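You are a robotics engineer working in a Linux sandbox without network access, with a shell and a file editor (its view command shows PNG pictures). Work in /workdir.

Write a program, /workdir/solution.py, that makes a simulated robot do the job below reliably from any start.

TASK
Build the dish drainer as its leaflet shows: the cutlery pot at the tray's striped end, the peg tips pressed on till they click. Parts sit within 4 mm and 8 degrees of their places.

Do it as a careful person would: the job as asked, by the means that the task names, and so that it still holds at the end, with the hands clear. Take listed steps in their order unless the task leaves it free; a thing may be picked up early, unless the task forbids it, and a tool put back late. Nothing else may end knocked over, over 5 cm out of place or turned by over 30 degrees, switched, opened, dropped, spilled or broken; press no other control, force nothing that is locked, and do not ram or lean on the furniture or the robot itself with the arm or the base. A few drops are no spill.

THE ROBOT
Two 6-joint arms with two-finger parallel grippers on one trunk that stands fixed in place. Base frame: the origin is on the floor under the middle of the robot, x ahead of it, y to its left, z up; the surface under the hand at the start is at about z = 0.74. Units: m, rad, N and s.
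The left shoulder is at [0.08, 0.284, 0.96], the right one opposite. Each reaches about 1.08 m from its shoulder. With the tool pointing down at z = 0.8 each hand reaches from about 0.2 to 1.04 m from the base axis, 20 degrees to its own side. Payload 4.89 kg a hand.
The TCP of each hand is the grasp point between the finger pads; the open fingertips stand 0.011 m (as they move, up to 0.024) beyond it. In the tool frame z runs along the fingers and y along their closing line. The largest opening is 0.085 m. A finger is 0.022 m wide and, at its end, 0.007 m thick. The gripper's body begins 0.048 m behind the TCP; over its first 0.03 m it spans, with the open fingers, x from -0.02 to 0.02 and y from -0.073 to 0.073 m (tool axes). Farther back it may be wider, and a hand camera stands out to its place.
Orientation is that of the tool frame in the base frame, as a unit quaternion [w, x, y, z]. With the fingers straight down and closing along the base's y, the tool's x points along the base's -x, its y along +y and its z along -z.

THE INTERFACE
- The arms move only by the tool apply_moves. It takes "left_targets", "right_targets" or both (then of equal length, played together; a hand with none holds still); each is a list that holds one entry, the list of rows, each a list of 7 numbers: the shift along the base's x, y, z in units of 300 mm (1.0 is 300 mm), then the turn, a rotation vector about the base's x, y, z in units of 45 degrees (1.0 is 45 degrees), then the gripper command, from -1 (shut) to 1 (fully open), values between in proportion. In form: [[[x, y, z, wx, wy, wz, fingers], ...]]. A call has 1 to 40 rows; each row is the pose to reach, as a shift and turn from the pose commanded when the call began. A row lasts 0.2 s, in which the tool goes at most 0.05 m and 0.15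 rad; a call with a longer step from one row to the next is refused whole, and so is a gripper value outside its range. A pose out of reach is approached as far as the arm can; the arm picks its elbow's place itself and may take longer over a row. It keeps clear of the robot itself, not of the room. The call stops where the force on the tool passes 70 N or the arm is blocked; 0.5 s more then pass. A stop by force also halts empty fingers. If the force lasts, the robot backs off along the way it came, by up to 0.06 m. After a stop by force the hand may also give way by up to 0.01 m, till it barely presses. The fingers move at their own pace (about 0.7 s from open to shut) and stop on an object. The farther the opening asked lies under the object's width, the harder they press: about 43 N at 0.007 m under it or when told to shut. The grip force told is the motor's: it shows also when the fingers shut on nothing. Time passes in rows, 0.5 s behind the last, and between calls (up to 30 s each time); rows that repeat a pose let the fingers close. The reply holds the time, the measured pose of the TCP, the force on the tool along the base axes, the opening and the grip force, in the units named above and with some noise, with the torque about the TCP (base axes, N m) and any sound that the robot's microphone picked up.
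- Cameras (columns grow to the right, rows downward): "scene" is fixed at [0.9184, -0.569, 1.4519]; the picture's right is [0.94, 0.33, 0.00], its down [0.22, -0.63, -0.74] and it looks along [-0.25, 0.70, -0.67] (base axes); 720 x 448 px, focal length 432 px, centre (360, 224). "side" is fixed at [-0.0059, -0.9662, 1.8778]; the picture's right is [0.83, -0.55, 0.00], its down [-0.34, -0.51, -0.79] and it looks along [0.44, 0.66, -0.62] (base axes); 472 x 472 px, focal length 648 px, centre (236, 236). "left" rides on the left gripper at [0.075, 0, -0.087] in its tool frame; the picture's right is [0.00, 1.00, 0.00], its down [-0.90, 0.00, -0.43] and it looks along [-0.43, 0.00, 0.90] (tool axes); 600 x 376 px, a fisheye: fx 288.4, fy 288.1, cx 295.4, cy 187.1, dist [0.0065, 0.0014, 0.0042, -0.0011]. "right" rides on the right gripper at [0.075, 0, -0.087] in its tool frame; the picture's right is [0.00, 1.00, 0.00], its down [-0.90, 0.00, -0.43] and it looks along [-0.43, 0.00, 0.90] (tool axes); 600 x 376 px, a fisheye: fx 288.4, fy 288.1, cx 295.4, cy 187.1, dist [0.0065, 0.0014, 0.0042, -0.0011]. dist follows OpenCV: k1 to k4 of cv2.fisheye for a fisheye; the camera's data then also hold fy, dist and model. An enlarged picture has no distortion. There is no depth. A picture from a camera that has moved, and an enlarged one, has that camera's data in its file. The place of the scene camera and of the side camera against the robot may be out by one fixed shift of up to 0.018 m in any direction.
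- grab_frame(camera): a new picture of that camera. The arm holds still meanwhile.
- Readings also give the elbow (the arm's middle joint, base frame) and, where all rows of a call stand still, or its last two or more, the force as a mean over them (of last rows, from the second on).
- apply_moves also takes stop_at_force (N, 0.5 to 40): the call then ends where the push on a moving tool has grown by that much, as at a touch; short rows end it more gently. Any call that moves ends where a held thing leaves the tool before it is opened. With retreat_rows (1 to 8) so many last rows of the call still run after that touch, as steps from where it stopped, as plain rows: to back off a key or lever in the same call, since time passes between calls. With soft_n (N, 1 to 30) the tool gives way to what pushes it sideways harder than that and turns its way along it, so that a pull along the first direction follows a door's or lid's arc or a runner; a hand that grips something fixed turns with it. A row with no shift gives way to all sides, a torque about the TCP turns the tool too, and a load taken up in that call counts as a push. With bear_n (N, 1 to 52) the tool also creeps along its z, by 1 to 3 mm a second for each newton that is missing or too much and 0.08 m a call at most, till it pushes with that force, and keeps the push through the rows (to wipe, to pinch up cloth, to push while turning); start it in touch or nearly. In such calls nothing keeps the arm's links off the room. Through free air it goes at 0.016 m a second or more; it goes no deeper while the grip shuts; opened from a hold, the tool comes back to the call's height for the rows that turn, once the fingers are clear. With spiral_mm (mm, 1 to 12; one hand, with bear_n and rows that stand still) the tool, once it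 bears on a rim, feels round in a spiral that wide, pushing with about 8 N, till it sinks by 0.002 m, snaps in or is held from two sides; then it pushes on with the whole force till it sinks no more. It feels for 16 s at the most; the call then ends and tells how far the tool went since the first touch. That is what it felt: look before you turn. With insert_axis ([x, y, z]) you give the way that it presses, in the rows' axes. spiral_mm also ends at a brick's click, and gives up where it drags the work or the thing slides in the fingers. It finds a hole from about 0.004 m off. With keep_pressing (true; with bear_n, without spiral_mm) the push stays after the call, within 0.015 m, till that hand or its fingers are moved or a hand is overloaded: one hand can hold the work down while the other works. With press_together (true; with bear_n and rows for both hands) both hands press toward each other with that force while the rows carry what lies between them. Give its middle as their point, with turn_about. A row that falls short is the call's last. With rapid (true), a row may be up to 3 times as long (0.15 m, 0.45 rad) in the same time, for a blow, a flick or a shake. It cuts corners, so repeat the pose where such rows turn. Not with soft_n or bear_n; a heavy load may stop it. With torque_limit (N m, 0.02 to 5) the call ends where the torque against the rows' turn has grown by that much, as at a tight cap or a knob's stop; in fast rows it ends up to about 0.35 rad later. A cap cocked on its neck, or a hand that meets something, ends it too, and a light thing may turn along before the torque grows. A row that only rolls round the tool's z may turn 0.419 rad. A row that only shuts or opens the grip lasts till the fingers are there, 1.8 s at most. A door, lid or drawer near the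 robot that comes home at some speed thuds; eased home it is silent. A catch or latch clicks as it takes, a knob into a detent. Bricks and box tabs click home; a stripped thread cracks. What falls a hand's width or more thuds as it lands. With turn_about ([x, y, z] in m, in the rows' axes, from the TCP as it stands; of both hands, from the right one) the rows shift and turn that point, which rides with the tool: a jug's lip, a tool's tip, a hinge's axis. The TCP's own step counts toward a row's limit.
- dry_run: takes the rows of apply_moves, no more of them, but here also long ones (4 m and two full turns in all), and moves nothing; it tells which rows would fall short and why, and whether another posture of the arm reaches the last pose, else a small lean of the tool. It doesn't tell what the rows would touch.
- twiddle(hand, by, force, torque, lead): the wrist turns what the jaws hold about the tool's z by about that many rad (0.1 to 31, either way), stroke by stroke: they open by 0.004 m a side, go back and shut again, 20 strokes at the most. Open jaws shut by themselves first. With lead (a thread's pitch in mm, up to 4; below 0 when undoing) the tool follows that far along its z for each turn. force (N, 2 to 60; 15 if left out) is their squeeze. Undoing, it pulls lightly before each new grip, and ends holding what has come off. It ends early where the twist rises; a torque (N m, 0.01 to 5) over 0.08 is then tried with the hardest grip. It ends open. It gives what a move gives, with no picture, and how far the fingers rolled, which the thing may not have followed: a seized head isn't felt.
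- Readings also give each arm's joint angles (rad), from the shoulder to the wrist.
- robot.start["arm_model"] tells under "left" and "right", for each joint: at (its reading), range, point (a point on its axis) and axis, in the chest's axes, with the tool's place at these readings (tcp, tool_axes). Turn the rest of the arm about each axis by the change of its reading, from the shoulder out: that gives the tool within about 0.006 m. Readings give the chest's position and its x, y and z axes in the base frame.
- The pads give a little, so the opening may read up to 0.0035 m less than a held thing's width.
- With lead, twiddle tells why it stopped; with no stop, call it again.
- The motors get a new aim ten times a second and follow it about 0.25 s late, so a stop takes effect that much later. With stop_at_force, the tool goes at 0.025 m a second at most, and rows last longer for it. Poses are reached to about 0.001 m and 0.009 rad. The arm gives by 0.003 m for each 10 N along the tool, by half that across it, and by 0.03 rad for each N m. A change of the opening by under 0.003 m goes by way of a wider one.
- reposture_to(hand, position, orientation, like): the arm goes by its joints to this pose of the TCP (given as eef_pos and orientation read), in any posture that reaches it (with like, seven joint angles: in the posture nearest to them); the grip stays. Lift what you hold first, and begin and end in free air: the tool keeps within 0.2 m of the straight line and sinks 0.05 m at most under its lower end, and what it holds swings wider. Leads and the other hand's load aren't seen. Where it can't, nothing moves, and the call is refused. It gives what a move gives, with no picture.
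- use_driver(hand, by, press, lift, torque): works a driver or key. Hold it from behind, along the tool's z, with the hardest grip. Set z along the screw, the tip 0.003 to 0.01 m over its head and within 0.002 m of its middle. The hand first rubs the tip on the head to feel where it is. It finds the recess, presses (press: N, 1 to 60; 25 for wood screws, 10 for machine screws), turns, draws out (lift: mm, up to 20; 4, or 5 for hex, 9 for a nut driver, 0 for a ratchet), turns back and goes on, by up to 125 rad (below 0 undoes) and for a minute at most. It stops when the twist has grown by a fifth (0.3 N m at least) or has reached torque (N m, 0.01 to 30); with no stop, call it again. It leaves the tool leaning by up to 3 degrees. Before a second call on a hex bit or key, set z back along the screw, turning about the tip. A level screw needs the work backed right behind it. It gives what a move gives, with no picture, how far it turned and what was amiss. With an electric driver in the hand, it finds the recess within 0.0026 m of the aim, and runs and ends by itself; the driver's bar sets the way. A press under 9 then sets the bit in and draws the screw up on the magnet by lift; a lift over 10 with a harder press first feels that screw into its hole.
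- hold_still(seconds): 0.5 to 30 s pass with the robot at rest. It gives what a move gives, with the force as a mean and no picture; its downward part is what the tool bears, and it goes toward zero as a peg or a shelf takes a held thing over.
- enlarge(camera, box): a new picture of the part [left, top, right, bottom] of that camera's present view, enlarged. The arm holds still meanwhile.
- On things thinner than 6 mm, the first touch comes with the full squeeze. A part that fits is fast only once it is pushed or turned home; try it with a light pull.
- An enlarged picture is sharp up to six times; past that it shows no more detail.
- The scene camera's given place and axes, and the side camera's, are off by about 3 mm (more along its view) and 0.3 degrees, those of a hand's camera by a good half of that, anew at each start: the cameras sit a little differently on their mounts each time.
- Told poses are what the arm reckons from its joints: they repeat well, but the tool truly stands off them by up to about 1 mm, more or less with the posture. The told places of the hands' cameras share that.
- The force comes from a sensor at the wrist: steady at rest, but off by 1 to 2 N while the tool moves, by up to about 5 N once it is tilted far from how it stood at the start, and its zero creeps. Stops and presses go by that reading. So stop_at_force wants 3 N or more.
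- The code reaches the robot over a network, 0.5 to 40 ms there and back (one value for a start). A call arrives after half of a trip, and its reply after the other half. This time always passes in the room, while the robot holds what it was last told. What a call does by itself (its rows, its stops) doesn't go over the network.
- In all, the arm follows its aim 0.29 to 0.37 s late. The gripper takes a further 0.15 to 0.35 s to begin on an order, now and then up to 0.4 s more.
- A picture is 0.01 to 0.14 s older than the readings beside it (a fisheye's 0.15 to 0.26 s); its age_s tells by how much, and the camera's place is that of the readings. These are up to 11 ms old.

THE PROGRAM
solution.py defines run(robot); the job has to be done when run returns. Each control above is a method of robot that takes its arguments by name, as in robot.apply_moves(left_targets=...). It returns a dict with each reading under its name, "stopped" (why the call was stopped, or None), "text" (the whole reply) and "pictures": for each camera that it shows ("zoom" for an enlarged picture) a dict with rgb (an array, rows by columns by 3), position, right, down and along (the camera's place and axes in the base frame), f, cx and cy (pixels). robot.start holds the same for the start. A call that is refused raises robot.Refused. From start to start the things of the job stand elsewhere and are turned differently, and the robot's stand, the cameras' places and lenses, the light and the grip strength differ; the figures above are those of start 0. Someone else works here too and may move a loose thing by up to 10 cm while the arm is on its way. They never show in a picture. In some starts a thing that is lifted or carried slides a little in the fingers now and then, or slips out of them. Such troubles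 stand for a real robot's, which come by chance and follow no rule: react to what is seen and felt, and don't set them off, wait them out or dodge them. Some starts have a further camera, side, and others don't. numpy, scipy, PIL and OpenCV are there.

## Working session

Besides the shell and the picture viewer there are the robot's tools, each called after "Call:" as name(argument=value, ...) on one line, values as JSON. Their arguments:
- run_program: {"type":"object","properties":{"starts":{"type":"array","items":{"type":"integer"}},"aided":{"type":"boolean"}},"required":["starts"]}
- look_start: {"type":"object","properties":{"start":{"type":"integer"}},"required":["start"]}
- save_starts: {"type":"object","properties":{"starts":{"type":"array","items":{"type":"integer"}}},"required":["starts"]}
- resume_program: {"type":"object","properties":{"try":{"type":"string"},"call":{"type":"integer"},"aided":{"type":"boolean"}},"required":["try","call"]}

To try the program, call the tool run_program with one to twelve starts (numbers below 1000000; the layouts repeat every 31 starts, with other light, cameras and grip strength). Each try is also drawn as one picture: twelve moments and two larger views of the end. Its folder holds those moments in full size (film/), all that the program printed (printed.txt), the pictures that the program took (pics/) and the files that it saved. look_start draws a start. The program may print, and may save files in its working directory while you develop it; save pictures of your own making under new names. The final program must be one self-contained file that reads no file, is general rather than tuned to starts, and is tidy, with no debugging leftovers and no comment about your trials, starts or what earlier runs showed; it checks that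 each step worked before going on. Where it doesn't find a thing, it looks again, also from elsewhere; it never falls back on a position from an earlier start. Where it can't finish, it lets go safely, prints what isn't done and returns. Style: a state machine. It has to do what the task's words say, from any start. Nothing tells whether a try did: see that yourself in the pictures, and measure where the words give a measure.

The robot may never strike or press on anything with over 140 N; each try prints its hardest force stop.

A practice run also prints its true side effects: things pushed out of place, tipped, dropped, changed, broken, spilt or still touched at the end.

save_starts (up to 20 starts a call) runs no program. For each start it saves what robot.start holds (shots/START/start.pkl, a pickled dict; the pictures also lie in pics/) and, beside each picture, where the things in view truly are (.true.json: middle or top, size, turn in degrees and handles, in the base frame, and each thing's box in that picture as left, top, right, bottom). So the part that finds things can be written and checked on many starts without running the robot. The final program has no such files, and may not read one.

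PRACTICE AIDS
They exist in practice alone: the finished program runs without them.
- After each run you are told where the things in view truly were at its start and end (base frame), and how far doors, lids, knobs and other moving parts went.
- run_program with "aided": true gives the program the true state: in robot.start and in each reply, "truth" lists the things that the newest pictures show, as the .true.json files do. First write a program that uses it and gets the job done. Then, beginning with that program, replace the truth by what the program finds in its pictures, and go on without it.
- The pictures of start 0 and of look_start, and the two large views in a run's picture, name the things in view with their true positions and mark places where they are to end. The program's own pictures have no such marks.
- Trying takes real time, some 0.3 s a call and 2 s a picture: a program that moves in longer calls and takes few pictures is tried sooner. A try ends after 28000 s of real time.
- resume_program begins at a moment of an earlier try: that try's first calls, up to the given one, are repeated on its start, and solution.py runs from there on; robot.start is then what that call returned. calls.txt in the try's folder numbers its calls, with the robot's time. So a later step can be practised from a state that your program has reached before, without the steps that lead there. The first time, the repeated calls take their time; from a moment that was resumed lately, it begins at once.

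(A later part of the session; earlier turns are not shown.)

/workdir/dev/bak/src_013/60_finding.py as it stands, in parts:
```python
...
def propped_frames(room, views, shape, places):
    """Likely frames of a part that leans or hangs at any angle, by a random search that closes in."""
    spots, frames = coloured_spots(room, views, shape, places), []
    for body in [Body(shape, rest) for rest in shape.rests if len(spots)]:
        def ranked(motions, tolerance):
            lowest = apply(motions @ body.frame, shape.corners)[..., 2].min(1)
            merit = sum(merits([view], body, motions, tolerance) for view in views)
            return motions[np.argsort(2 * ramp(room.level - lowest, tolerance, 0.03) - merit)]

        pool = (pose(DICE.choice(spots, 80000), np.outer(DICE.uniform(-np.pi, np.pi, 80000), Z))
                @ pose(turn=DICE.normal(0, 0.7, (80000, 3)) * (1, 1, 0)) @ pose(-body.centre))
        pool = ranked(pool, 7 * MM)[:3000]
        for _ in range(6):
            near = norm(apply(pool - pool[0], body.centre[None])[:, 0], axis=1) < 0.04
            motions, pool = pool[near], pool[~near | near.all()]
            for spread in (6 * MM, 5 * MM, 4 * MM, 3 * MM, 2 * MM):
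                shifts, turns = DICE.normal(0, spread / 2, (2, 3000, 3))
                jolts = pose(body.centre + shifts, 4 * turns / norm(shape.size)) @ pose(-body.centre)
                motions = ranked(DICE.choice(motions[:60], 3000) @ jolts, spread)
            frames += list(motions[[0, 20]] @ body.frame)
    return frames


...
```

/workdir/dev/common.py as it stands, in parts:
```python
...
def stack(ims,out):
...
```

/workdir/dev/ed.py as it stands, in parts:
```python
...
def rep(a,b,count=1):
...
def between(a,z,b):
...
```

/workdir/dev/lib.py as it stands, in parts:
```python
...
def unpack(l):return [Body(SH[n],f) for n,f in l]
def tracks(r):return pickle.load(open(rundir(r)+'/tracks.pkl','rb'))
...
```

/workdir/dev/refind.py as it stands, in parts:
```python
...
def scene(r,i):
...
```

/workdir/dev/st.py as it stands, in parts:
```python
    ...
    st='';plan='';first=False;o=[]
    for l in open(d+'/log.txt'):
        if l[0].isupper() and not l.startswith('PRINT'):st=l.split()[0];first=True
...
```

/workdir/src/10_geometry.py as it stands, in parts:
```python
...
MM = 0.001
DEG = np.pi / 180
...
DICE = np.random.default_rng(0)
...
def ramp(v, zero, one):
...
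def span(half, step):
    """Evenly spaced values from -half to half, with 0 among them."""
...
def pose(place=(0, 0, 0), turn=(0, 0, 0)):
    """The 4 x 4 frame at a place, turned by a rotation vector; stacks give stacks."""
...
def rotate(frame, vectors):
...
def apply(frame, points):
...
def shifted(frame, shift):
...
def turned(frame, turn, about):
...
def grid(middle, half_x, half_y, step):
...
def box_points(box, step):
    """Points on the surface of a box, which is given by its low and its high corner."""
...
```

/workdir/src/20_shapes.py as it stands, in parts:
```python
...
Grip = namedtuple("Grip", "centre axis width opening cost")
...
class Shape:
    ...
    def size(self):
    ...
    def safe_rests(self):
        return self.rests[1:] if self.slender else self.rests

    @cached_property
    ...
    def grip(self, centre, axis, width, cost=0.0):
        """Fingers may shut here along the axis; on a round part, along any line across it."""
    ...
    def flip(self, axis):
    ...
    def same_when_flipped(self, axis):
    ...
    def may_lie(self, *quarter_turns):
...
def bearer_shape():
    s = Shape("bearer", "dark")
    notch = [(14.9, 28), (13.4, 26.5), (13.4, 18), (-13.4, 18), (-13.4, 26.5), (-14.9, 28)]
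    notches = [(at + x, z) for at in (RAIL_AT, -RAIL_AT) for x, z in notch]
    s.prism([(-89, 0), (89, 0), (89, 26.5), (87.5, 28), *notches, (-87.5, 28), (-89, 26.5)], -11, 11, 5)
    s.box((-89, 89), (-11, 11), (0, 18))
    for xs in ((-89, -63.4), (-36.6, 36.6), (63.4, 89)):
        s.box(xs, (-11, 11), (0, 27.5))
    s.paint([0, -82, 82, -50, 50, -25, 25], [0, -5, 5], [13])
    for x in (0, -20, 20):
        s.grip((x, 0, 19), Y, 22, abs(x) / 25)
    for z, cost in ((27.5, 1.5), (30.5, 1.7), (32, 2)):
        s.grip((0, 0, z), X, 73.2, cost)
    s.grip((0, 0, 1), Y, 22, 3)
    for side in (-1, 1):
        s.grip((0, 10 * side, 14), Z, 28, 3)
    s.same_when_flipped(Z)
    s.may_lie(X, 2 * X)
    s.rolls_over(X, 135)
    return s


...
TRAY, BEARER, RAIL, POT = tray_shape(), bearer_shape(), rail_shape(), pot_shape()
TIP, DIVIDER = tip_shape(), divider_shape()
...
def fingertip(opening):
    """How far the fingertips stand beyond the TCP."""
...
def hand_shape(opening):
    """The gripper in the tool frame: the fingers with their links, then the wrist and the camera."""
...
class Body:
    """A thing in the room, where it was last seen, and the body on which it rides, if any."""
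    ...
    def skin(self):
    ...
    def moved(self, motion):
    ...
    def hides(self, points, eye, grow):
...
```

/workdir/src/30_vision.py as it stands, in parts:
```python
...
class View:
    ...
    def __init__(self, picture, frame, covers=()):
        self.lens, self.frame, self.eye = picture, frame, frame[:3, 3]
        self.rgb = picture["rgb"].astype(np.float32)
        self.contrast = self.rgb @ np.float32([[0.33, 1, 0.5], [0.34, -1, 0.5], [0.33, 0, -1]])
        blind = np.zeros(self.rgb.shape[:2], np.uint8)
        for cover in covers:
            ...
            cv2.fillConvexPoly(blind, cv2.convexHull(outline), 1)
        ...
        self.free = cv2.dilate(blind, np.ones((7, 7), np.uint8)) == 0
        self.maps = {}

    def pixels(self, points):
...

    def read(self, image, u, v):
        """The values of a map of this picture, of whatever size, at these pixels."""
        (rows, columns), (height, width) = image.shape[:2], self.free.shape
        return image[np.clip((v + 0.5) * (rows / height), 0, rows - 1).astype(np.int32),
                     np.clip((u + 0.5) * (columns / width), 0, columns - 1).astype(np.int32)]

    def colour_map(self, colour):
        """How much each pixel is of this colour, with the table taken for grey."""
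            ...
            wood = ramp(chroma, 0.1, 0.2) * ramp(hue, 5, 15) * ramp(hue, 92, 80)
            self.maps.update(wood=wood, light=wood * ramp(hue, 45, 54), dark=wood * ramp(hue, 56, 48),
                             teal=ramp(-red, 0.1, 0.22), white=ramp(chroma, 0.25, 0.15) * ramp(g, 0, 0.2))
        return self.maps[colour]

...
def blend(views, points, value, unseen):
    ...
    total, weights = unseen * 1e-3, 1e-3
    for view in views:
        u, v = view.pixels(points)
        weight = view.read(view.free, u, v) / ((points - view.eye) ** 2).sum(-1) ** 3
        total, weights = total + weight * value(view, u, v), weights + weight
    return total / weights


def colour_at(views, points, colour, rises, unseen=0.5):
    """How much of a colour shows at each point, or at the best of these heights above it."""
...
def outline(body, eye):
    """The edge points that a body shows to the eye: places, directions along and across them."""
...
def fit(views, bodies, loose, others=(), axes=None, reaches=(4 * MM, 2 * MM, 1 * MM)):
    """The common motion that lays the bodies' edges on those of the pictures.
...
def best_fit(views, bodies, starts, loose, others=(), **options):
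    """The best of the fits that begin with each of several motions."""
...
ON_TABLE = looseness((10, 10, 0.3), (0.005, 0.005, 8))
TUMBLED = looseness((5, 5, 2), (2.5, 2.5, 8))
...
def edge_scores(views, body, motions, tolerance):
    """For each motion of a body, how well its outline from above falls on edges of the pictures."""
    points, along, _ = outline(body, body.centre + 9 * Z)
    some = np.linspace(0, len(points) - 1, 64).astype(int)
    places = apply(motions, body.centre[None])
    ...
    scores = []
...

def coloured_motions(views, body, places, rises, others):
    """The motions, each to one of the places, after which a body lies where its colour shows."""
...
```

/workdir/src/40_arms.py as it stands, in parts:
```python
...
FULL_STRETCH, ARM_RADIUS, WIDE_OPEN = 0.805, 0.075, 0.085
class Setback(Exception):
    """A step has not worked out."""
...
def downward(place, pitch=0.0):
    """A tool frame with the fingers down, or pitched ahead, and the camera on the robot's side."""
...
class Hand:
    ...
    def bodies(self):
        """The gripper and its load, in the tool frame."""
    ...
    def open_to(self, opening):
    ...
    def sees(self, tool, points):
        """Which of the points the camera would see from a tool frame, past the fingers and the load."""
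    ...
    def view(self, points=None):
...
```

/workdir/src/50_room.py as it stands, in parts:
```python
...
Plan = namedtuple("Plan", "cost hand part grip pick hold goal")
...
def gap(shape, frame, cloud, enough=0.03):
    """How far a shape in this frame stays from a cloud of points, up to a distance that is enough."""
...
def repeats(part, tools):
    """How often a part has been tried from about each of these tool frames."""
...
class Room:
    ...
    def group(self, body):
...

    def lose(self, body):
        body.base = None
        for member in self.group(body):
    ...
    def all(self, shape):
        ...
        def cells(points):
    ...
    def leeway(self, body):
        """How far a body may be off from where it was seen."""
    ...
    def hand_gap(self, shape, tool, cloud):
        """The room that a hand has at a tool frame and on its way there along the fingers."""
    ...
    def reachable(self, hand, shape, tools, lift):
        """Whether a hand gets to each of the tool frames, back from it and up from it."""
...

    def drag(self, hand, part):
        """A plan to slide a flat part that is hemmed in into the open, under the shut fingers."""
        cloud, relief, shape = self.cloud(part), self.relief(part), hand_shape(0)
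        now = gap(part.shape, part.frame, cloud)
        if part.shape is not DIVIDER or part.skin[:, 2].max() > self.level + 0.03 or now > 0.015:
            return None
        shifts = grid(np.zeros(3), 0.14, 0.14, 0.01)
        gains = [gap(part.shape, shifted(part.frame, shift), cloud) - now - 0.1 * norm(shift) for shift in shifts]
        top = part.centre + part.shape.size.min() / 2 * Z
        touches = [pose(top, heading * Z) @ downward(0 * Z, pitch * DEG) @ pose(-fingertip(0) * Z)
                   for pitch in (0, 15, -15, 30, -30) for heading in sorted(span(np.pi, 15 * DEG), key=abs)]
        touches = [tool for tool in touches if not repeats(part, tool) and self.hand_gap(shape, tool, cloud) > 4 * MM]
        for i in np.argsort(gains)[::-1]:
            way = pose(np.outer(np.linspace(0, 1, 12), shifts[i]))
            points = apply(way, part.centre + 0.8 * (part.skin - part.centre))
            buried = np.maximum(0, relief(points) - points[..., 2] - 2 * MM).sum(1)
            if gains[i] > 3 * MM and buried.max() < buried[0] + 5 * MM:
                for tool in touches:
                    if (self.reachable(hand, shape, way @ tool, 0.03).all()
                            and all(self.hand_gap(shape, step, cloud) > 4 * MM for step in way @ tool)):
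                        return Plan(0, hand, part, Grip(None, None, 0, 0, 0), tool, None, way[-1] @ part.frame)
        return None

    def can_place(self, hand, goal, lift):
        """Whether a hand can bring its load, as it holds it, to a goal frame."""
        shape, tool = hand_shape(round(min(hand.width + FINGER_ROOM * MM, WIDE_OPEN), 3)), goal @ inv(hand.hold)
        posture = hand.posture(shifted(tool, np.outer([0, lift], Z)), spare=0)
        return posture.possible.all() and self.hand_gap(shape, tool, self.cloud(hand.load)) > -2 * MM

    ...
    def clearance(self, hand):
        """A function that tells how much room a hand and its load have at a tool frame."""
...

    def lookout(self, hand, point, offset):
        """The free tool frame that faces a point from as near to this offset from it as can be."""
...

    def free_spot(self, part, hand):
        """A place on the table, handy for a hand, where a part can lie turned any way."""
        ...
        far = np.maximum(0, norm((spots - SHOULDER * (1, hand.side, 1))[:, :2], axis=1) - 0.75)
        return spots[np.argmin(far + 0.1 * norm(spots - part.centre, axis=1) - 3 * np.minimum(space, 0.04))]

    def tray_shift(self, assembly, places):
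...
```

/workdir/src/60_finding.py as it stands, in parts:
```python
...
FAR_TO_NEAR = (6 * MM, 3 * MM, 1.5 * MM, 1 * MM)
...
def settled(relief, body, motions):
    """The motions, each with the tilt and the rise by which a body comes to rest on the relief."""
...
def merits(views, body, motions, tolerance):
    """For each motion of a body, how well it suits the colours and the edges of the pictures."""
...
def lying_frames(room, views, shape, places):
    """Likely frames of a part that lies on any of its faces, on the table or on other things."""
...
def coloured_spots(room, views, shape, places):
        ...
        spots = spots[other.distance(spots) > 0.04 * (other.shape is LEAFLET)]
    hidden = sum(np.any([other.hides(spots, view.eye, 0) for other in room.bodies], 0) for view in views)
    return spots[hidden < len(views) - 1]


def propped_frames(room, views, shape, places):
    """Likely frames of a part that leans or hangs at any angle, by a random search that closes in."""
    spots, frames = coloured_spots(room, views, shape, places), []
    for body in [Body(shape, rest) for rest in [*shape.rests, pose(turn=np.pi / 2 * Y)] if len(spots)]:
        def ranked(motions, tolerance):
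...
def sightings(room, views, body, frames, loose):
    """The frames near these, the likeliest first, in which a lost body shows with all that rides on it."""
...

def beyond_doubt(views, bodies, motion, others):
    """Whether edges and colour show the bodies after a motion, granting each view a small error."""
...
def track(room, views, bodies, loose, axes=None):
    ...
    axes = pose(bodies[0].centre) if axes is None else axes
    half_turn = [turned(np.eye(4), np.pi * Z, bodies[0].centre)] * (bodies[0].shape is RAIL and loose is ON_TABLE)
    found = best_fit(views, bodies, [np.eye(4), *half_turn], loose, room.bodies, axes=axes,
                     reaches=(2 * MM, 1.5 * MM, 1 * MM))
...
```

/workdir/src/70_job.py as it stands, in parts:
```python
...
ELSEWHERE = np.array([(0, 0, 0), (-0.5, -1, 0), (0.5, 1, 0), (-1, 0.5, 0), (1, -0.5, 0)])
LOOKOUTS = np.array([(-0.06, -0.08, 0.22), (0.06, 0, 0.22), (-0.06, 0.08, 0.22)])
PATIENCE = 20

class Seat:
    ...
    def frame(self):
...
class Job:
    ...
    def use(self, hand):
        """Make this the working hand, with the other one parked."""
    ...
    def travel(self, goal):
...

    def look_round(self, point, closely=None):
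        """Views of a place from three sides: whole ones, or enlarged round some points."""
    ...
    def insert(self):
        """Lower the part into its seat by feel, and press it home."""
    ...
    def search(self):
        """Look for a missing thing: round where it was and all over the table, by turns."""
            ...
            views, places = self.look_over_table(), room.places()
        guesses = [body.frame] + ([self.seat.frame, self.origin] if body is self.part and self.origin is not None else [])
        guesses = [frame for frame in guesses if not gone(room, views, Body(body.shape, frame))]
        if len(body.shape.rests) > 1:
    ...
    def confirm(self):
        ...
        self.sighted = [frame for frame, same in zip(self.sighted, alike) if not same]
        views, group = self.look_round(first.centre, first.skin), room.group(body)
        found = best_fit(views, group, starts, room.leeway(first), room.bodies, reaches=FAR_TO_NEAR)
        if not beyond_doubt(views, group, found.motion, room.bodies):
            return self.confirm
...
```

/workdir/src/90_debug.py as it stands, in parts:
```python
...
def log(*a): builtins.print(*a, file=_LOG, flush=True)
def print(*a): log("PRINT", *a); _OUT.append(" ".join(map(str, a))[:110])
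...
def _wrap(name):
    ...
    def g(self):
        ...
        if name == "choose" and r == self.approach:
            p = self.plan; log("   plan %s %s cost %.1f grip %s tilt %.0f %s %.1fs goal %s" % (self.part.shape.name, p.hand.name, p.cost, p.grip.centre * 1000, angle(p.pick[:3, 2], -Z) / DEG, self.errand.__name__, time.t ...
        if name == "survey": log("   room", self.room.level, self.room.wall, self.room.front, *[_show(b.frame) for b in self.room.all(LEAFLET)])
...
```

View /workdir/view/a.png

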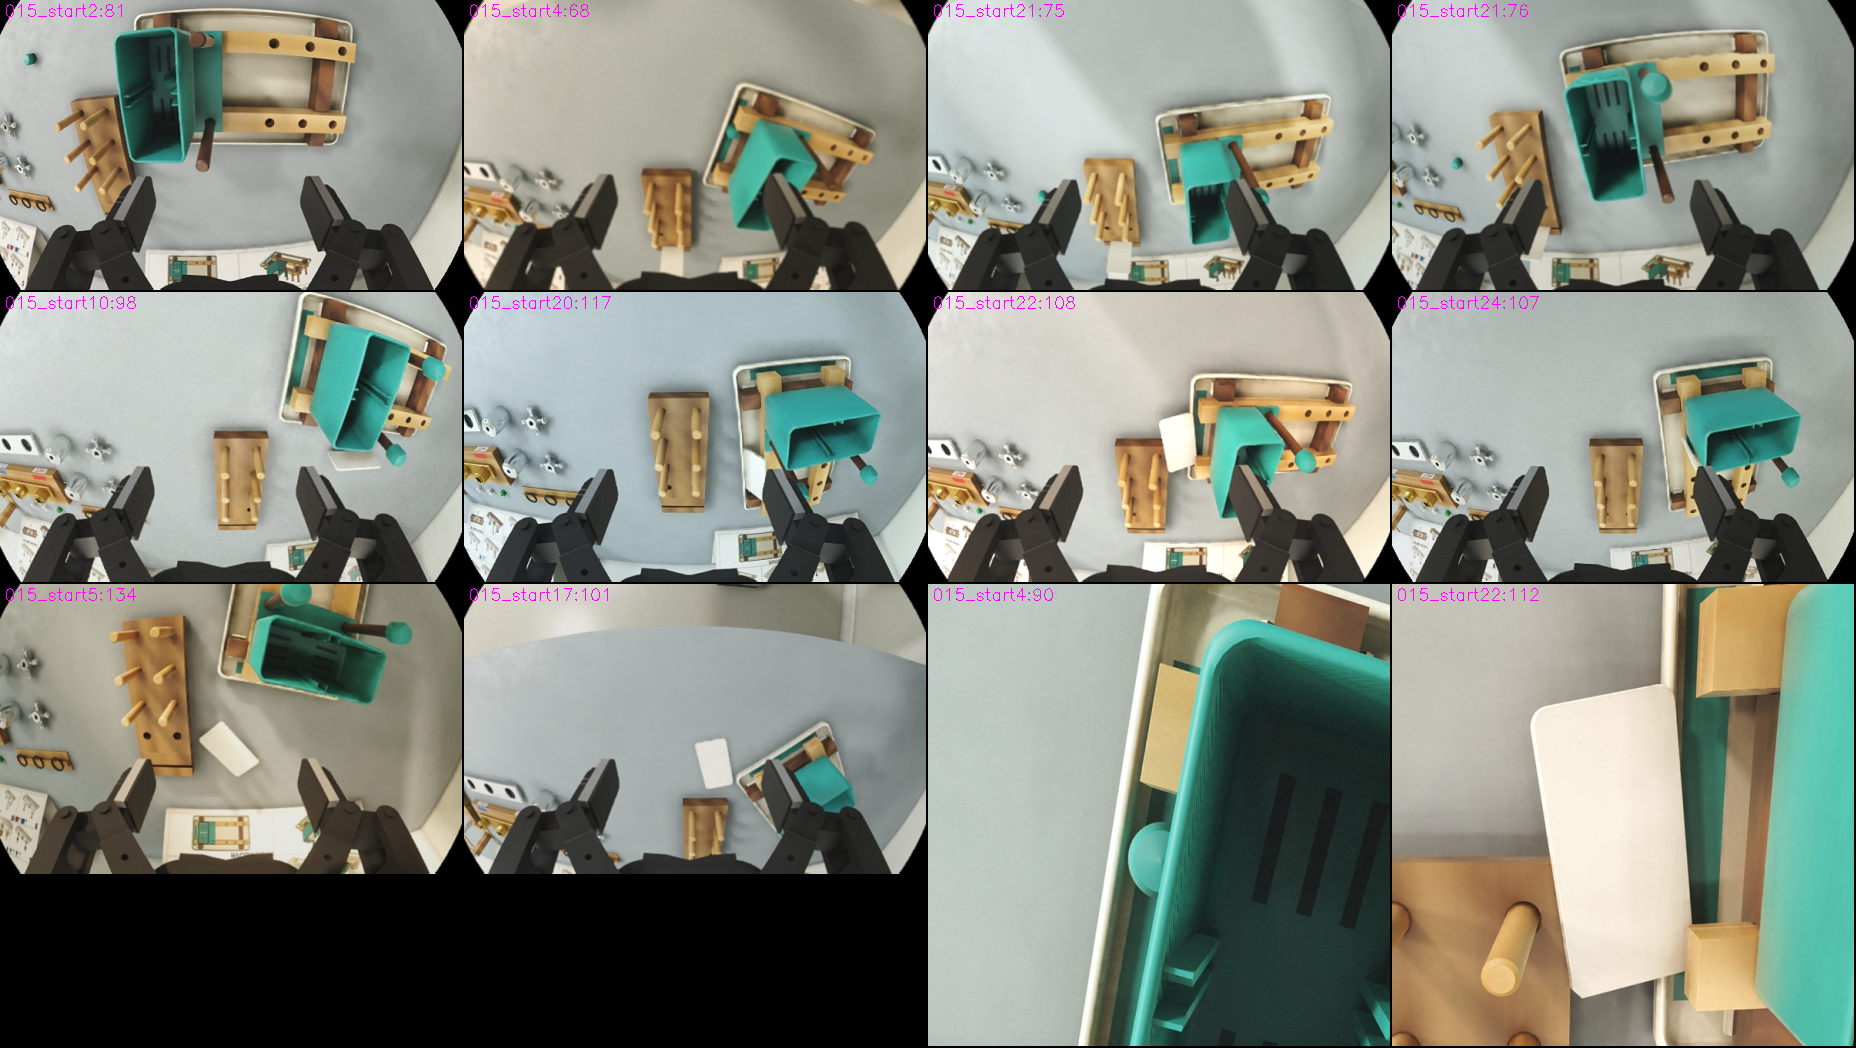

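```bash
cd /workdir/dev; cat > e1.py <<'E'
from ed import *
rep('p.grip.centre * 1000, angle','p.grip.width and p.grip.centre * 1000, angle')
rep('''        return self.rests[1:] if self.slender else self.rests
''','''        return self.rests[1:2] if self.slender else self.rests

    @cached_property
    def fine_skin(self):
        return np.vstack([box_points(box, 2.5 * MM) for box in self.boxes])
''')
rep('''    s.same_when_flipped(Z)
    s.may_lie(X)
''','''    s.same_when_flipped(Z)
    s.may_lie(X, Y)
''')
rep('''[*shape.rests, pose(turn=np.pi / 2 * Y)] if len(spots)]''','''shape.rests if len(spots)]''')
rep('''        self.maps = {}
''','''        self.maps, self.depth = {}, np.full((1, 1), 9.0)
''')
rep('''    def read(self, image, u, v):
        """The values of a map of this picture, of whatever size, at these pixels."""
        (rows, columns), (height, width) = image.shape[:2], self.free.shape
        return image[np.clip((v + 0.5) * (rows / height), 0, rows - 1).astype(np.int32),
                     np.clip((u + 0.5) * (columns / width), 0, columns - 1).astype(np.int32)]
''','''    def cells(self, image, u, v):
        """Where these pixels lie in a map of this picture, of whatever size."""
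        (rows, columns), (height, width) = image.shape[:2], self.free.shape
        return (np.clip((v + 0.5) * (rows / height), 0, rows - 1).astype(np.int32),
                np.clip((u + 0.5) * (columns / width), 0, columns - 1).astype(np.int32))

    def read(self, image, u, v):
        return image[self.cells(image, u, v)]

    def block(self, bodies):
        """Note how far the sight reaches at each pixel before one of the bodies ends it."""
        points = np.vstack([apply(body.frame, body.shape.fine_skin) for body in bodies])
        depth = np.full(np.array(self.free.shape) // 3, 9, np.float32)
        np.minimum.at(depth, self.cells(depth, *self.pixels(points)), norm(points - self.eye, axis=1))
        self.depth = cv2.morphologyEx(depth, cv2.MORPH_OPEN, np.ones((3, 3), np.uint8)) + 10 * MM
''')
rep('''        weight = view.read(view.free, u, v) / ((points - view.eye) ** 2).sum(-1) ** 3
''','''        squared = ((points - view.eye) ** 2).sum(-1)
        weight = (view.read(view.free, u, v) & (squared < view.read(view.depth, u, v) ** 2)) / squared ** 3
''')
rep('''    points, along, _ = outline(body, body.centre + 9 * Z)
''','''    points, along, _ = outline(body, body.centre + 9 * (rotate(body.frame, Y) if body.shape is DIVIDER else Z))
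''')
rep('''how well its outline from above falls on edges''','''how well its outline falls on edges''')
rep('''    hidden = sum(np.any([other.hides(spots, view.eye, 0) for other in room.bodies], 0) for view in views)
    return spots[hidden < len(views) - 1]
''','''    return spots
''')
rep('''def beyond_doubt(''','''def look_alikes(body):
    """The motions that turn a loose part, where it lies, into ways of lying that look much the same."""
    frames = [body.frame @ body.shape.flip(axis) for axis in (X, Y, Z) if len(body.shape.rests) > 1]
    if body.shape is TIP:
        ways = [(0, 0), (180, 0), *((90, heading) for heading in range(0, 360, 30))]
        frames += [pose(body.centre, heading * DEG * Z) @ pose(turn=tilt * DEG * Y) @ pose(-TIP.centre)
                   for tilt, heading in ways]
    return [frame @ inv(body.frame) for frame in [body.frame, *frames]]


def beyond_doubt(''')
rep('''    half_turn = [turned(np.eye(4), np.pi * Z, bodies[0].centre)] * (bodies[0].shape is RAIL and loose is ON_TABLE)
''','''    shape, frame, half_turn = bodies[0].shape, bodies[0].frame, []
    if (shape is RAIL and loose is ON_TABLE) or (shape is TIP and (loose is ON_TABLE or loose is TUMBLED)):
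        half_turn = [frame @ shape.flip(Z if shape is RAIL else X) @ inv(frame)]
''')
between('''    def lookout(self''','''    def free_spot(''','''    def lookout(self, hand, point, offset, marks):
        """The free tool frame that faces a point from near this offset from it, and shows the marks."""
        wanted = np.r_[point[:2], self.level] + offset
        places = grid(wanted, 0.42, 0.42, 0.03)
        places = places[np.argsort(norm(places - wanted, axis=1))]
        tools = downward(places, np.clip(np.arctan2(point[0] - places[:, 0], offset[2]) - 0.2, 0, 0.7))
        posture, room_at = hand.posture(tools), self.clearance(hand)

        def cost(tool):
            hidden = np.any([body.hides(marks, apply(tool, hand.mount[:3, 3]), 0) for body in self.bodies], 0)
            return norm(tool[:3, 3] - wanted) + 0.25 * np.sum(hidden | ~hand.sees(tool, marks)) / max(len(marks), 1)

        tools = tools[posture.possible & (posture.leftmost < self.wall - 0.02)]
        free = list(itertools.islice((tool for tool in tools if room_at(tool) > 0.025), 100))
        if not free:
            raise Setback("the %s hand finds no place to look from" % hand.name)
        return min(free, key=cost)

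''')
between('''    def look_round(self''','''    def lose(self, body):
        """Give''','''    def look_round(self, point, body=None):
        """Views of a place from all sides, or enlarged ones of a body that may be there."""
        if not self.hand.load:
            self.use(self.left if point[1] > 0.3 else self.right if point[1] < -0.1 else self.hand)
        hand, views = self.hand, []
        marks = apply(body.frame, body.shape.coloured) if body else np.zeros((0, 3))
        for offset in (NEAR_LOOKOUTS if body else WIDE_LOOKOUTS) + 0.03 * self.elsewhere:
            self.travel(self.room.lookout(hand, point, offset, marks))
            if hand.opening < WIDE_OPEN and not hand.load:
                hand.open_to(WIDE_OPEN)
            views.append(hand.view(body and body.skin))
        return views

''')
rep('''LOOKOUTS = np.array([(-0.06, -0.08, 0.22), (0.06, 0, 0.22), (-0.06, 0.08, 0.22)])
''','''NEAR_LOOKOUTS = np.array([(-0.04, -0.08, 0.22), (0.08, 0, 0.22), (-0.04, 0.08, 0.22)])
WIDE_LOOKOUTS = np.array([(0.07, 0, 0.22), (-0.04, -0.1, 0.22), (0.16, -0.1, 0.22), (0.16, 0.1, 0.22),
                          (-0.04, 0.1, 0.22)])
''')
rep('''        guesses = [body.frame] + ([self.seat.frame, self.origin] if body is self.part and self.origin is not None else [])
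''','''        for view in views:
            view.block(room.bodies)
        guesses = [body.frame]
        if body is self.part and self.origin is not None:
            guesses += [*shifted(self.seat.frame, np.outer([0, 0.5, 1], self.seat.entry * Z)), self.origin]
''')
rep('''        views, group = self.look_round(first.centre, first.skin), room.group(body)
        found = best_fit(views, group, starts, room.leeway(first), room.bodies, reaches=FAR_TO_NEAR)
''','''        views, group = self.look_round(first.centre, first), room.group(body)
        found = best_fit(views, group, starts, room.leeway(first), room.bodies, reaches=FAR_TO_NEAR)
        starts = [motion @ found.motion for motion in look_alikes(body.moved(found.motion))]
        found = best_fit(views, group, starts, room.leeway(first), room.bodies, reaches=FAR_TO_NEAR[1:])
''')
between('''    def drag(self''','''    def can_place(''','''    def drag(self, hand, part):
        """A plan to slide or topple a hemmed-in divider into the open, under the shut fingers."""
        cloud, relief, shape = self.cloud(part), self.relief(part), hand_shape(0)
        now, heights = gap(part.shape, part.frame, cloud), part.skin[:, 2]
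        if part.shape is not DIVIDER or part.base or now > 0.015:
            return None

        def gain(way):
            points = apply(way, part.centre + 0.8 * (part.skin - part.centre))
            buried = np.maximum(0, relief(points) - points[..., 2] - 2 * MM).mean(1)
            return (gap(part.shape, way[-1] @ part.frame, cloud) - now - 0.1 * norm(way[-1, :3, 3])
                    - 30 * (buried.max() - buried[0]) + DICE.uniform(0, 2 * MM * len(part.tried_picks)))

        ways = [pose(np.outer(np.linspace(0, 1, 12), shift)) for shift in grid(np.zeros(3), 0.14, 0.14, 0.01)]
        gains = [gain(way) for way in ways]
        flat = abs(part.frame[2, 1]) > 0.8
        top = part.centre + 2 * MM * Z if flat else part.skin[heights > heights.max() - 5 * MM].mean(0)
        touches = [pose(top, heading * Z) @ downward(0 * Z, pitch * DEG) @ pose(-fingertip(0) * Z)
                   for pitch in (0, 15, -15, 30, -30) for heading in sorted(span(np.pi, 15 * DEG), key=abs)]
        touches = [tool for tool in touches if not repeats(part, tool) and self.hand_gap(shape, tool, cloud) > 2 * MM]
        for way in (ways[i] for i in np.argsort(gains)[::-1] if gains[i] > 3 * MM):
            for tool in touches:
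                if (self.reachable(hand, shape, way @ tool, 0.03).all()
                        and all(self.hand_gap(shape, step, cloud) > 2 * MM for step in way @ tool)):
                    return Plan(0, hand, part, Grip(None, None, 0, 0, 0), tool, None, way[-1] @ part.frame)
        return None

''')
E
cat ed.py; python e1.py; cat refind.py
```

```text
# transactional edit helpers: nothing is written unless the whole script passes
import glob,atexit,sys
F={f:open(f).read() for f in sorted(glob.glob('/workdir/src/*.py'))};_bad=[]
_h=sys.excepthook
def _hook(*a):_bad.append(1);print('EDIT FAILED (nothing written):',str(a[1])[:300])
sys.excepthook=_hook
atexit.register(lambda:_bad or [open(f,'w').write(t) for f,t in F.items()])
def _hits(a):
    h=[f for f in F if a in F[f]];m=[f for f in h if 'debug' not in f];return m or h
def rep(a,b,count=1):
    hits=_hits(a);n=sum(F[f].count(a) for f in hits)
    assert n>=1 and (count==0 or n==count),(n,a)
    for f in hits:F[f]=F[f].replace(a,b)
def between(a,z,b):
    hits=_hits(a);assert len(hits)==1,(hits,a)
    t=F[hits[0]];assert t.count(a)==1,a;i=t.index(a);assert not z or z in t[i+len(a):],('end',z);j=t.index(z,i+len(a)) if z else len(t);F[hits[0]]=t[:i]+b+t[j:]
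# refind.py RUN:idx ... : replay a search with the propped finder
import sys,time;sys.path.insert(0,'/workdir/dev')
from lib import *
def scene(r,i):
    ns,grp,bodies,(lv,wall,front),npl,tum,res,tr=pickle.load(open(rundir(r)+'/sightings.pkl','rb'))[i]
    room=Room();room.level,room.wall,room.front=lv,wall,front;room.bodies=unpack(bodies);g=unpack(grp);room.lost=g
    for b in g[1:]:b.base=g[0]
    return room,[vload(r,n) for n in ns],g[0],res
if __name__=='__main__':
  ims=[]
  for a in sys.argv[1:]:
    r,i=a.split(':');room,views,body,res=scene(r,int(i));t=time.time()
    pl=room.places(body.centre) if len(views)==3 else room.places()
    S=sightings(room,views,body,propped_frames(room,views,body.shape,pl),TUMBLED)
    print(a,body.shape.name,len(S),'%.0fs'%(time.time()-t),*['%s %.2f'%((Body(body.shape,f).centre*1000).round(),fit(views,[Body(body.shape,f)],TUMBLED,room.bodies,reaches=(2*MM,)).share) for f in S[:3]],flush=True)
    ims.append(overlay(views[1],[Body(body.shape,f) for f in S[:1]],room.bodies,1))
  stack([row(ims[i:i+3]) for i in range(0,len(ims),3)],'a')
```

```bash
cd /workdir/dev; cat > bench.py <<'E'
# bench.py part(0/1) shapes : replay recorded searches; rank of the true sighting before -> now
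import sys,time,re as _re;sys.path.insert(0,'/workdir/dev')
from refind import *
manual={'015_start2':(610,-39,798),'015_start4':(501,-27,753),'015_start10':(776,26,765),'015_start24':(569,-27,837),'015_start21':(575,4,897),'013_start6':(757,-215,769)}
cases=[]
for d in sorted(glob.glob('/workdir/runs/01[2-9]_start*')):
    r=d.split('/')[-1];L=open(d+'/log.txt').read().split('\n');pend=[]
    for i,l in enumerate(L):
        m=_re.match(r' +find#(\d+) v(\d+) (\w+)',l)
        if m and int(m[2])>12:pend.append((int(m[1]),m[3]))
        m=_re.match(r' +confirm#(\d+)',l)
        if m and L[i+1].startswith('RESUME') and pend and not(r=='013_start6' and pend[0][1]=='divider'):cases.append((r,*pend[0],int(m[1])));pend=[]
    if pend and r in manual:cases+=[(r,*p,None) for p in pend[:3:2]]
cases=[c for c in cases if c[2] in sys.argv[2].split(',') and (len(sys.argv)<4 or _re.search(sys.argv[3],'%s:%d'%c[:2]))]
for r,k,name,c in cases[int(sys.argv[1])::2]:
    room,views,body,res=scene(r,k);t=time.time()
    if c is None:true=np.array(manual[r])*MM
    else:q=tracks(r)[c];true=unpack(q[1])[0].moved(q[5][0]).centre
    pl=room.places(body.centre) if len(views)!=6 else room.places()
    for v in views:v.block(room.bodies)
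    S=sightings(room,views,body,lying_frames(room,views,body.shape,pl)+propped_frames(room,views,body.shape,pl),TUMBLED)
    rank=lambda S:next((i for i,f in enumerate(S) if norm(apply(f,body.shape.centre)-true)<0.012),'-')
    print('%s:%d %s %s>%s %.0fs;'%(r.replace('_start','/'),k,name[:3],rank(res),rank(S),time.time()-t),end=' ',flush=True)
E
export OMP_NUM_THREADS=1; (timeout 570 python bench.py 0 tip,divider > /tmp/b0.txt 2>&1 & timeout 570 python bench.py 1 tip,divider > /tmp/b1.txt 2>&1; wait); cat /tmp/b0.txt; echo; cat /tmp/b1.txt
```

```text
012/1:11 div 0>0 45s; 012/10:10 div 0>0 34s; 012/12:10 div 0>0 44s; 012/12:14 div 0>0 38s; 012/14:15 div ->0 40s; 012/20:10 tip 0>0 32s; 012/5:10 div ->- 49s; 012/6:11 div 0>0 44s; 012/6:13 div 0>0 38s; 012/7:11 div 0>- 32s; 012/8:11 div 0>0 33s; 013/0:9 tip 0>0 31s; 013/11:9 tip 0>0 32s; 013/13:9 tip 2>1 23s; 013/13:11 tip ->1 24s; 
012/10:9 div 0>0 33s; 012/12:9 div 0>0 43s; 012/12:11 div 0>0 34s; 012/14:14 div 0>0 33s; 012/2:10 div 0>1 42s; 012/20:11 div 0>0 37s; 012/6:10 div 0>0 39s; 012/6:12 div 0>0 43s; 012/6:14 div 0>0 42s; 012/8:10 tip 0>0 39s; 012/9:9 tip ->- 33s; 013/0:10 div 0>0 44s; 013/12:9 div 0>0 31s; 013/13:10 tip 0>0 23s; 013/13:12 tip 0>0 26s; 
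```

```bash
cd /workdir/dev; export OMP_NUM_THREADS=1; P='015_start(2:1[0-2]|4:|21:|10:1[1-3]|24:1[0-2])|013_start6:1[0-9]'; (timeout 570 python bench.py 0 tip,divider "$P" > /tmp/b0.txt 2>&1 & timeout 570 python bench.py 1 tip,divider "$P" > /tmp/b1.txt 2>&1; wait); cat /tmp/b0.txt; echo; cat /tmp/b1.txt; grep -h -A40 "find#11 " ../runs/012_start7/log.txt | grep -m2 -E "find#|confirm#"; grep -h -A400 "find#10 " ../runs/012_start5/log.txt | grep -m6 -E "find#|confirm#.*0\.[89]. n"; grep -h -A400 "find#9 " ../runs/012_start9/log.txt | grep -m4 -E "find#|confirm#.*0\.[89]. n"
```

```text
013/6:11 div ->- 31s; 015/10:11 div ->- 23s; 015/2:10 tip ->0 23s; 015/21:9 tip ->- 25s; 015/24:10 div ->5 24s; 015/4:9 tip 2>0 28s; 
013/6:13 div ->- 79s; 015/10:13 div ->6 25s; 015/2:12 tip 4>6 23s; 015/21:11 tip ->- 25s; 015/24:12 div ->- 27s; 015/4:11 tip 7>2 23s;    find#11 v110 divider 10 [605.9 -62.1 789.6] r[79.3 -2.8 -2.1] 2.6s
   confirm#71 v113 divider starts 3 share 0.96 n119 [602.6 -65.1 788.7] r[-101.8    0.1    0.3]
   find#10 v92 divider 0 [] 15.1s
   confirm#64 v98 divider starts 1 share 0.94 n136 [776.4   4.8 788.8] r[-10.1   0.1  -0.2]
   find#9 v85 tip 16 [484.6 101.8 759.8] r[  49.8   65.3 -124.9] 20.9s
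   confirm#59 v94 tip starts 1 share 0.87 n206 [571.1 115.5 880.4] r[-0.   0.6 -0.1]
   find#10 v112 divider 0 [] 11.0s
   find#11 v127 divider 17 [1098.3 -582.4  743.8] r[172.7  -3.2  95. ] 5.3s
```

```bash
cd /workdir/dev; cat > t1.py <<'E'
from refind import *
ims=[]
for r,k,p in (('015_start10',11,(776,26,765)),('013_start6',11,(757,-215,769)),('015_start24',10,(569,-27,837))):
    room,views,body,res=scene(r,k);p=np.array(p)*MM;R=[]
    for v in views:
        u,w=v.pixels(p);u,w=int(np.clip(u,50,550)),int(np.clip(w,50,326));s=np.s_[w-50:w+50,u-50:u+50]
        R+=[cv2.resize(x,None,fx=3,fy=3) for x in (v.lens['rgb'][s][:,:,::-1].copy(),np.uint8(np.dstack([v.colour_map('white')[s]*255]*3)))]
    ims.append(row(R))
stack(ims,'a')
E
python t1.py
```

```text
(no output)
```

View /workdir/view/a.png

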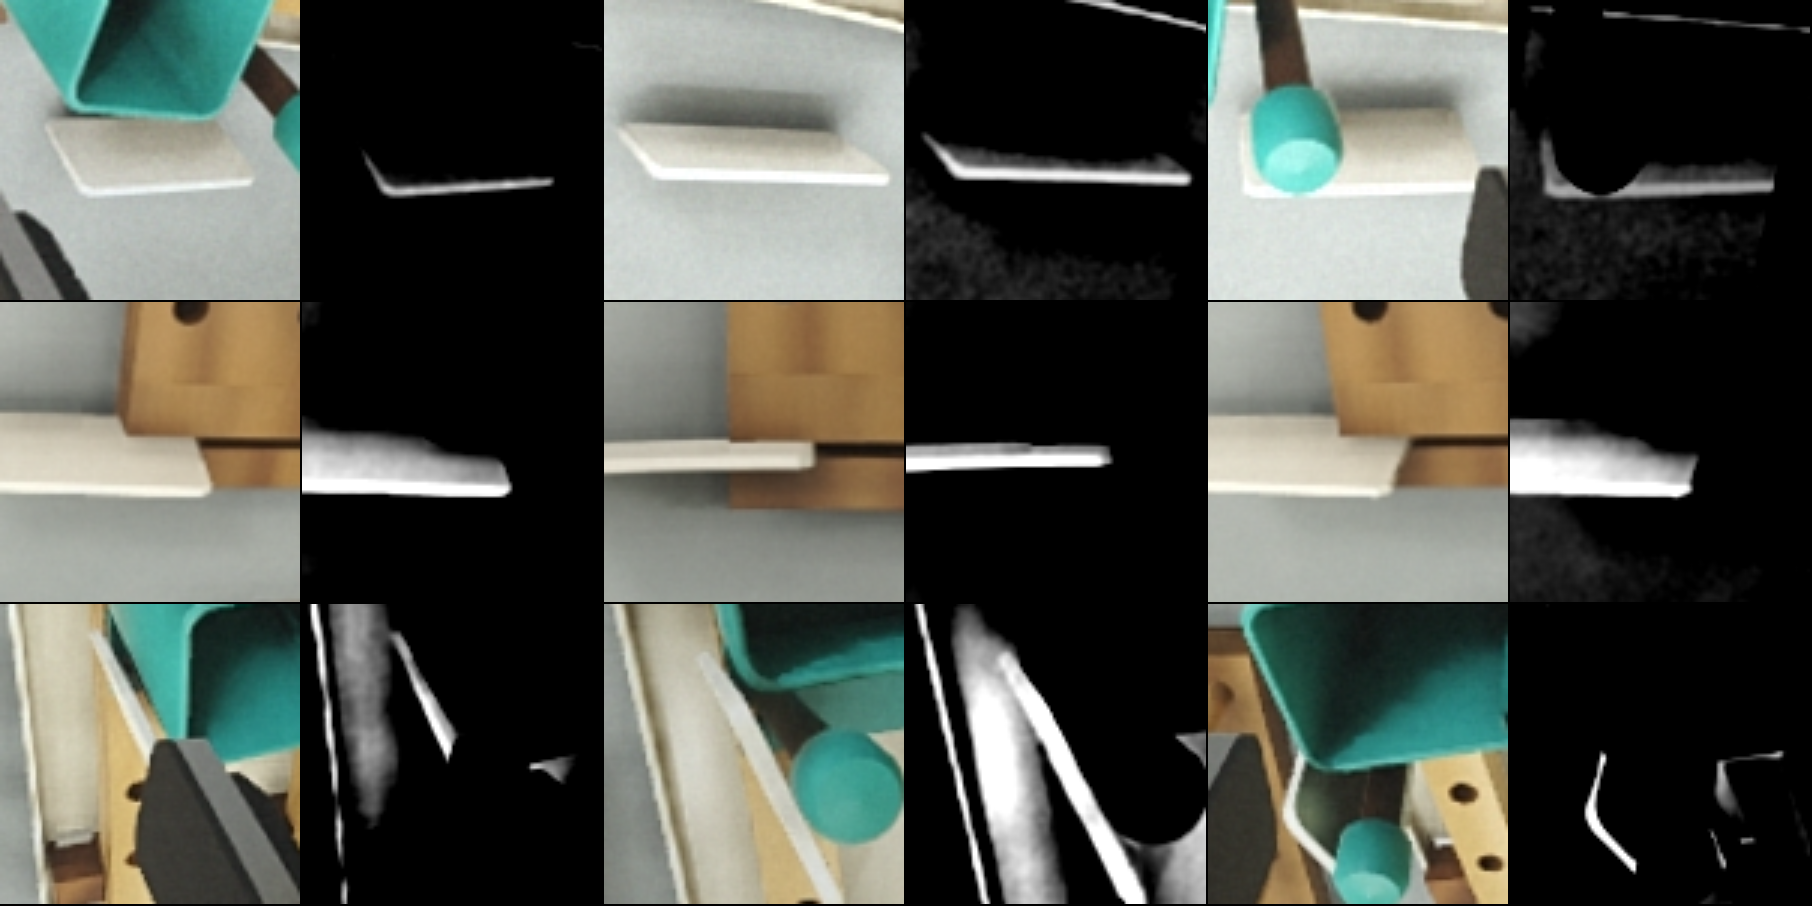

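```bash
cd /workdir/dev; cat > e1.py <<'E'
from ed import *
rep('''            self.maps.update(wood=wood, light=wood * ramp(hue, 45, 54), dark=wood * ramp(hue, 56, 48),
                             teal=ramp(-red, 0.1, 0.22), white=ramp(chroma, 0.25, 0.15) * ramp(g, 0, 0.2))
''','''            pale = np.maximum(ramp(g, 0, 0.2), 0.85 * ramp(red + yellow, 0.05, 0.1) * ramp(g, -0.35, -0.2))
            self.maps.update(wood=wood, light=wood * ramp(hue, 45, 54), dark=wood * ramp(hue, 56, 48),
                             teal=ramp(-red, 0.1, 0.22), white=pale * ramp(chroma, 0.25, 0.15))
''')
E
python e1.py; sed -i "s/(757,-215,769)/(757,-240,767)/" bench.py; export OMP_NUM_THREADS=1; P='01[35]_'; (python bench.py 0 divider "$P" > /tmp/b0.txt 2>&1 & python bench.py 1 divider "$P" > /tmp/b1.txt 2>&1; wait); cat /tmp/b0.txt; echo; cat /tmp/b1.txt
```

```text
Still running in the background as job /tmp/bash_jobs.1000/be95bdc90c90 (pid 8446).
```

```bash
cat /tmp/bash_jobs.1000/be95bdc90c90/stdout; cd /workdir; export OMP_NUM_THREADS=1; (timeout 500 python dev/replan.py 015_start20:80 015_start22:77 015_start5:90 > /tmp/r0.txt 2>&1 & timeout 500 python dev/replan.py 015_start17:72 013_start14:70 015_start4:54 > /tmp/r1.txt 2>&1; wait); echo; cat /tmp/r0.txt /tmp/r1.txt
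```

```text
013/0:10 div 0>0 39s; 013/13:13 div 0>0 40s; 013/14:11 div 0>0 31s; 013/14:13 div 0>0 35s; 013/14:15 div 1>0 38s; 013/19:12 div 0>0 34s; 013/27:10 div 0>0 35s; 013/3:15 div 0>0 30s; 013/3:17 div ->0 30s; 013/3:19 div ->0 31s; 013/6:11 div ->0 35s; 013/8:12 div 0>0 31s; 015/1:11 div 0>0 41s; 015/10:13 div ->- 29s; 015/15:13 div ->- 28s; 015/17:11 div 0>0 31s; 015/20:13 div 0>0 43s; 015/22:11 div 0>0 35s; 015/22:13 div 0>0 28s; 015/24:12 div ->- 33s; 015/5:14 div 0>0 38s; 
013/12:9 div 0>0 34s; 013/14:10 div 0>0 35s; 013/14:12 div 0>0 32s; 013/14:14 div 0>0 34s; 013/16:10 div 0>0 35s; 013/19:13 div 0>0 33s; 013/27:11 div 0>0 48s; 013/3:16 div 0>0 33s; 013/3:18 div ->0 30s; 013/3:20 div ->0 30s; 013/6:13 div ->0 103s; 015/1:10 div 0>0 36s; 015/10:11 div ->- 30s; 015/15:12 div 0>0 37s; 015/17:10 div 0>0 35s; 015/20:12 div 0>0 37s; 015/20:14 div 0>0 41s; 015/22:12 div 0>0 31s; 015/24:10 div ->- 29s; 015/5:13 div 0>0 39s; 
015_start20:80 drag_out c0 tilt0 [  0. -40.] NOPLAN 66s
015_start22:77 drag_out c0 tilt0 [-80. -50.] set_aside c3 tilt0 [-24. -78.] carry c10 tilt38 [ 42. 194.] 9s
015_start5:90 drag_out c0 tilt15 [ 0. 20.] set_aside c5 tilt10 [-296. -153.] set_aside c3 tilt0 [0. 0.] set_aside c3 tilt0 [0. 0.] set_aside c3 tilt0 [0. 0.] 32s
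015_start17:72 drag_out c0 tilt0 [-10. -30.] set_aside c3 tilt0 [12. 32.] carry c10 tilt38 [ 60. 152.] 15s
013_start14:70 drag_out c0 tilt15 [-130.  -50.] set_aside c3 tilt0 [ -1. -16.] carry c12 tilt30 [-21. 166.] 12s
015_start4:54 carry c0 tilt0 [-9. 89.] 1s
```

```bash
cd /workdir/dev; cat > t1.py <<'E'
from refind import *
room,views,body,res=scene('015_start10',11)
for v in views:v.block(room.bodies)
b=Body(DIVIDER,DIVIDER.rests[2]);m=pose((0.776,0.026,0.74),87*DEG*Z)
T=b.moved(m);print('lost at',body.centre,'true',T.centre)
f=fit(views,[T],TUMBLED,room.bodies,reaches=(6*MM,3*MM,2*MM));print(f.share,f.seen,T.moved(f.motion).centre)
mk=apply(T.frame,DIVIDER.coloured)
for v in views:print(colour_at([v],mk,'white',[0]))
print('merit',merits(views,b,m[None],3.2*MM))
for v in views:
    r, g, bl = np.moveaxis(np.log(cv2.GaussianBlur(v.rgb, (0, 0), 0.8) + 8), 2, 0);red,yellow=r-g,g-bl;grey = (np.hypot(red, yellow) < 0.2) & (g > 4.4)
    u,w=v.pixels(mk[:3]);print([v.read(x-np.median(x[grey]),u,w) for x in (red,yellow,g)])
M=coloured_motions(views,b,room.places(body.centre),np.arange(0,0.06,0.012),room.bodies);d=norm(apply(M,b.skin[[0,-1]])-apply(m,b.skin[[0,-1]]),axis=2).max(1);print(len(M),d.min())
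M=settled(room.relief(),b,M);s=merits(views,b,M,3.2*MM);print(np.sort(s)[::-1][[0,10,100,1000]],s[d<0.008])
E
python t1.py
```

```text
lost at [ 0.71 -0.09  0.79] true [0.78 0.03 0.77]
0.9297812578815909 384 [0.78 0.02 0.77]
[0.85 0.31 0.68 0.07 0.06 0.26 0.3  0.4  0.28]
[0.73 0.27 0.33 0.82 0.37 0.84 0.79 0.25 0.85]
[0.85 0.5  0.85 0.21 0.5  0.5  0.   0.5  0.2 ]
merit [0.78]
[array([0.05, 0.03, 0.04], dtype=float32), array([0.08, 0.04, 0.05], dtype=float32), array([-0.18, -0.05, -0.06], dtype=float32)]
[array([0.04, 0.03, 0.04], dtype=float32), array([0.05, 0.03, 0.03], dtype=float32), array([-0.03,  0.01,  0.04], dtype=float32)]
[array([ 0.04, -0.83,  0.04], dtype=float32), array([0.07, 0.03, 0.06], dtype=float32), array([-0.09, -0.01, -0.03], dtype=float32)]
6357 0.005380838058942122
[0.99 0.97 0.88 0.64] [0.43 0.64 0.61 0.54]
```

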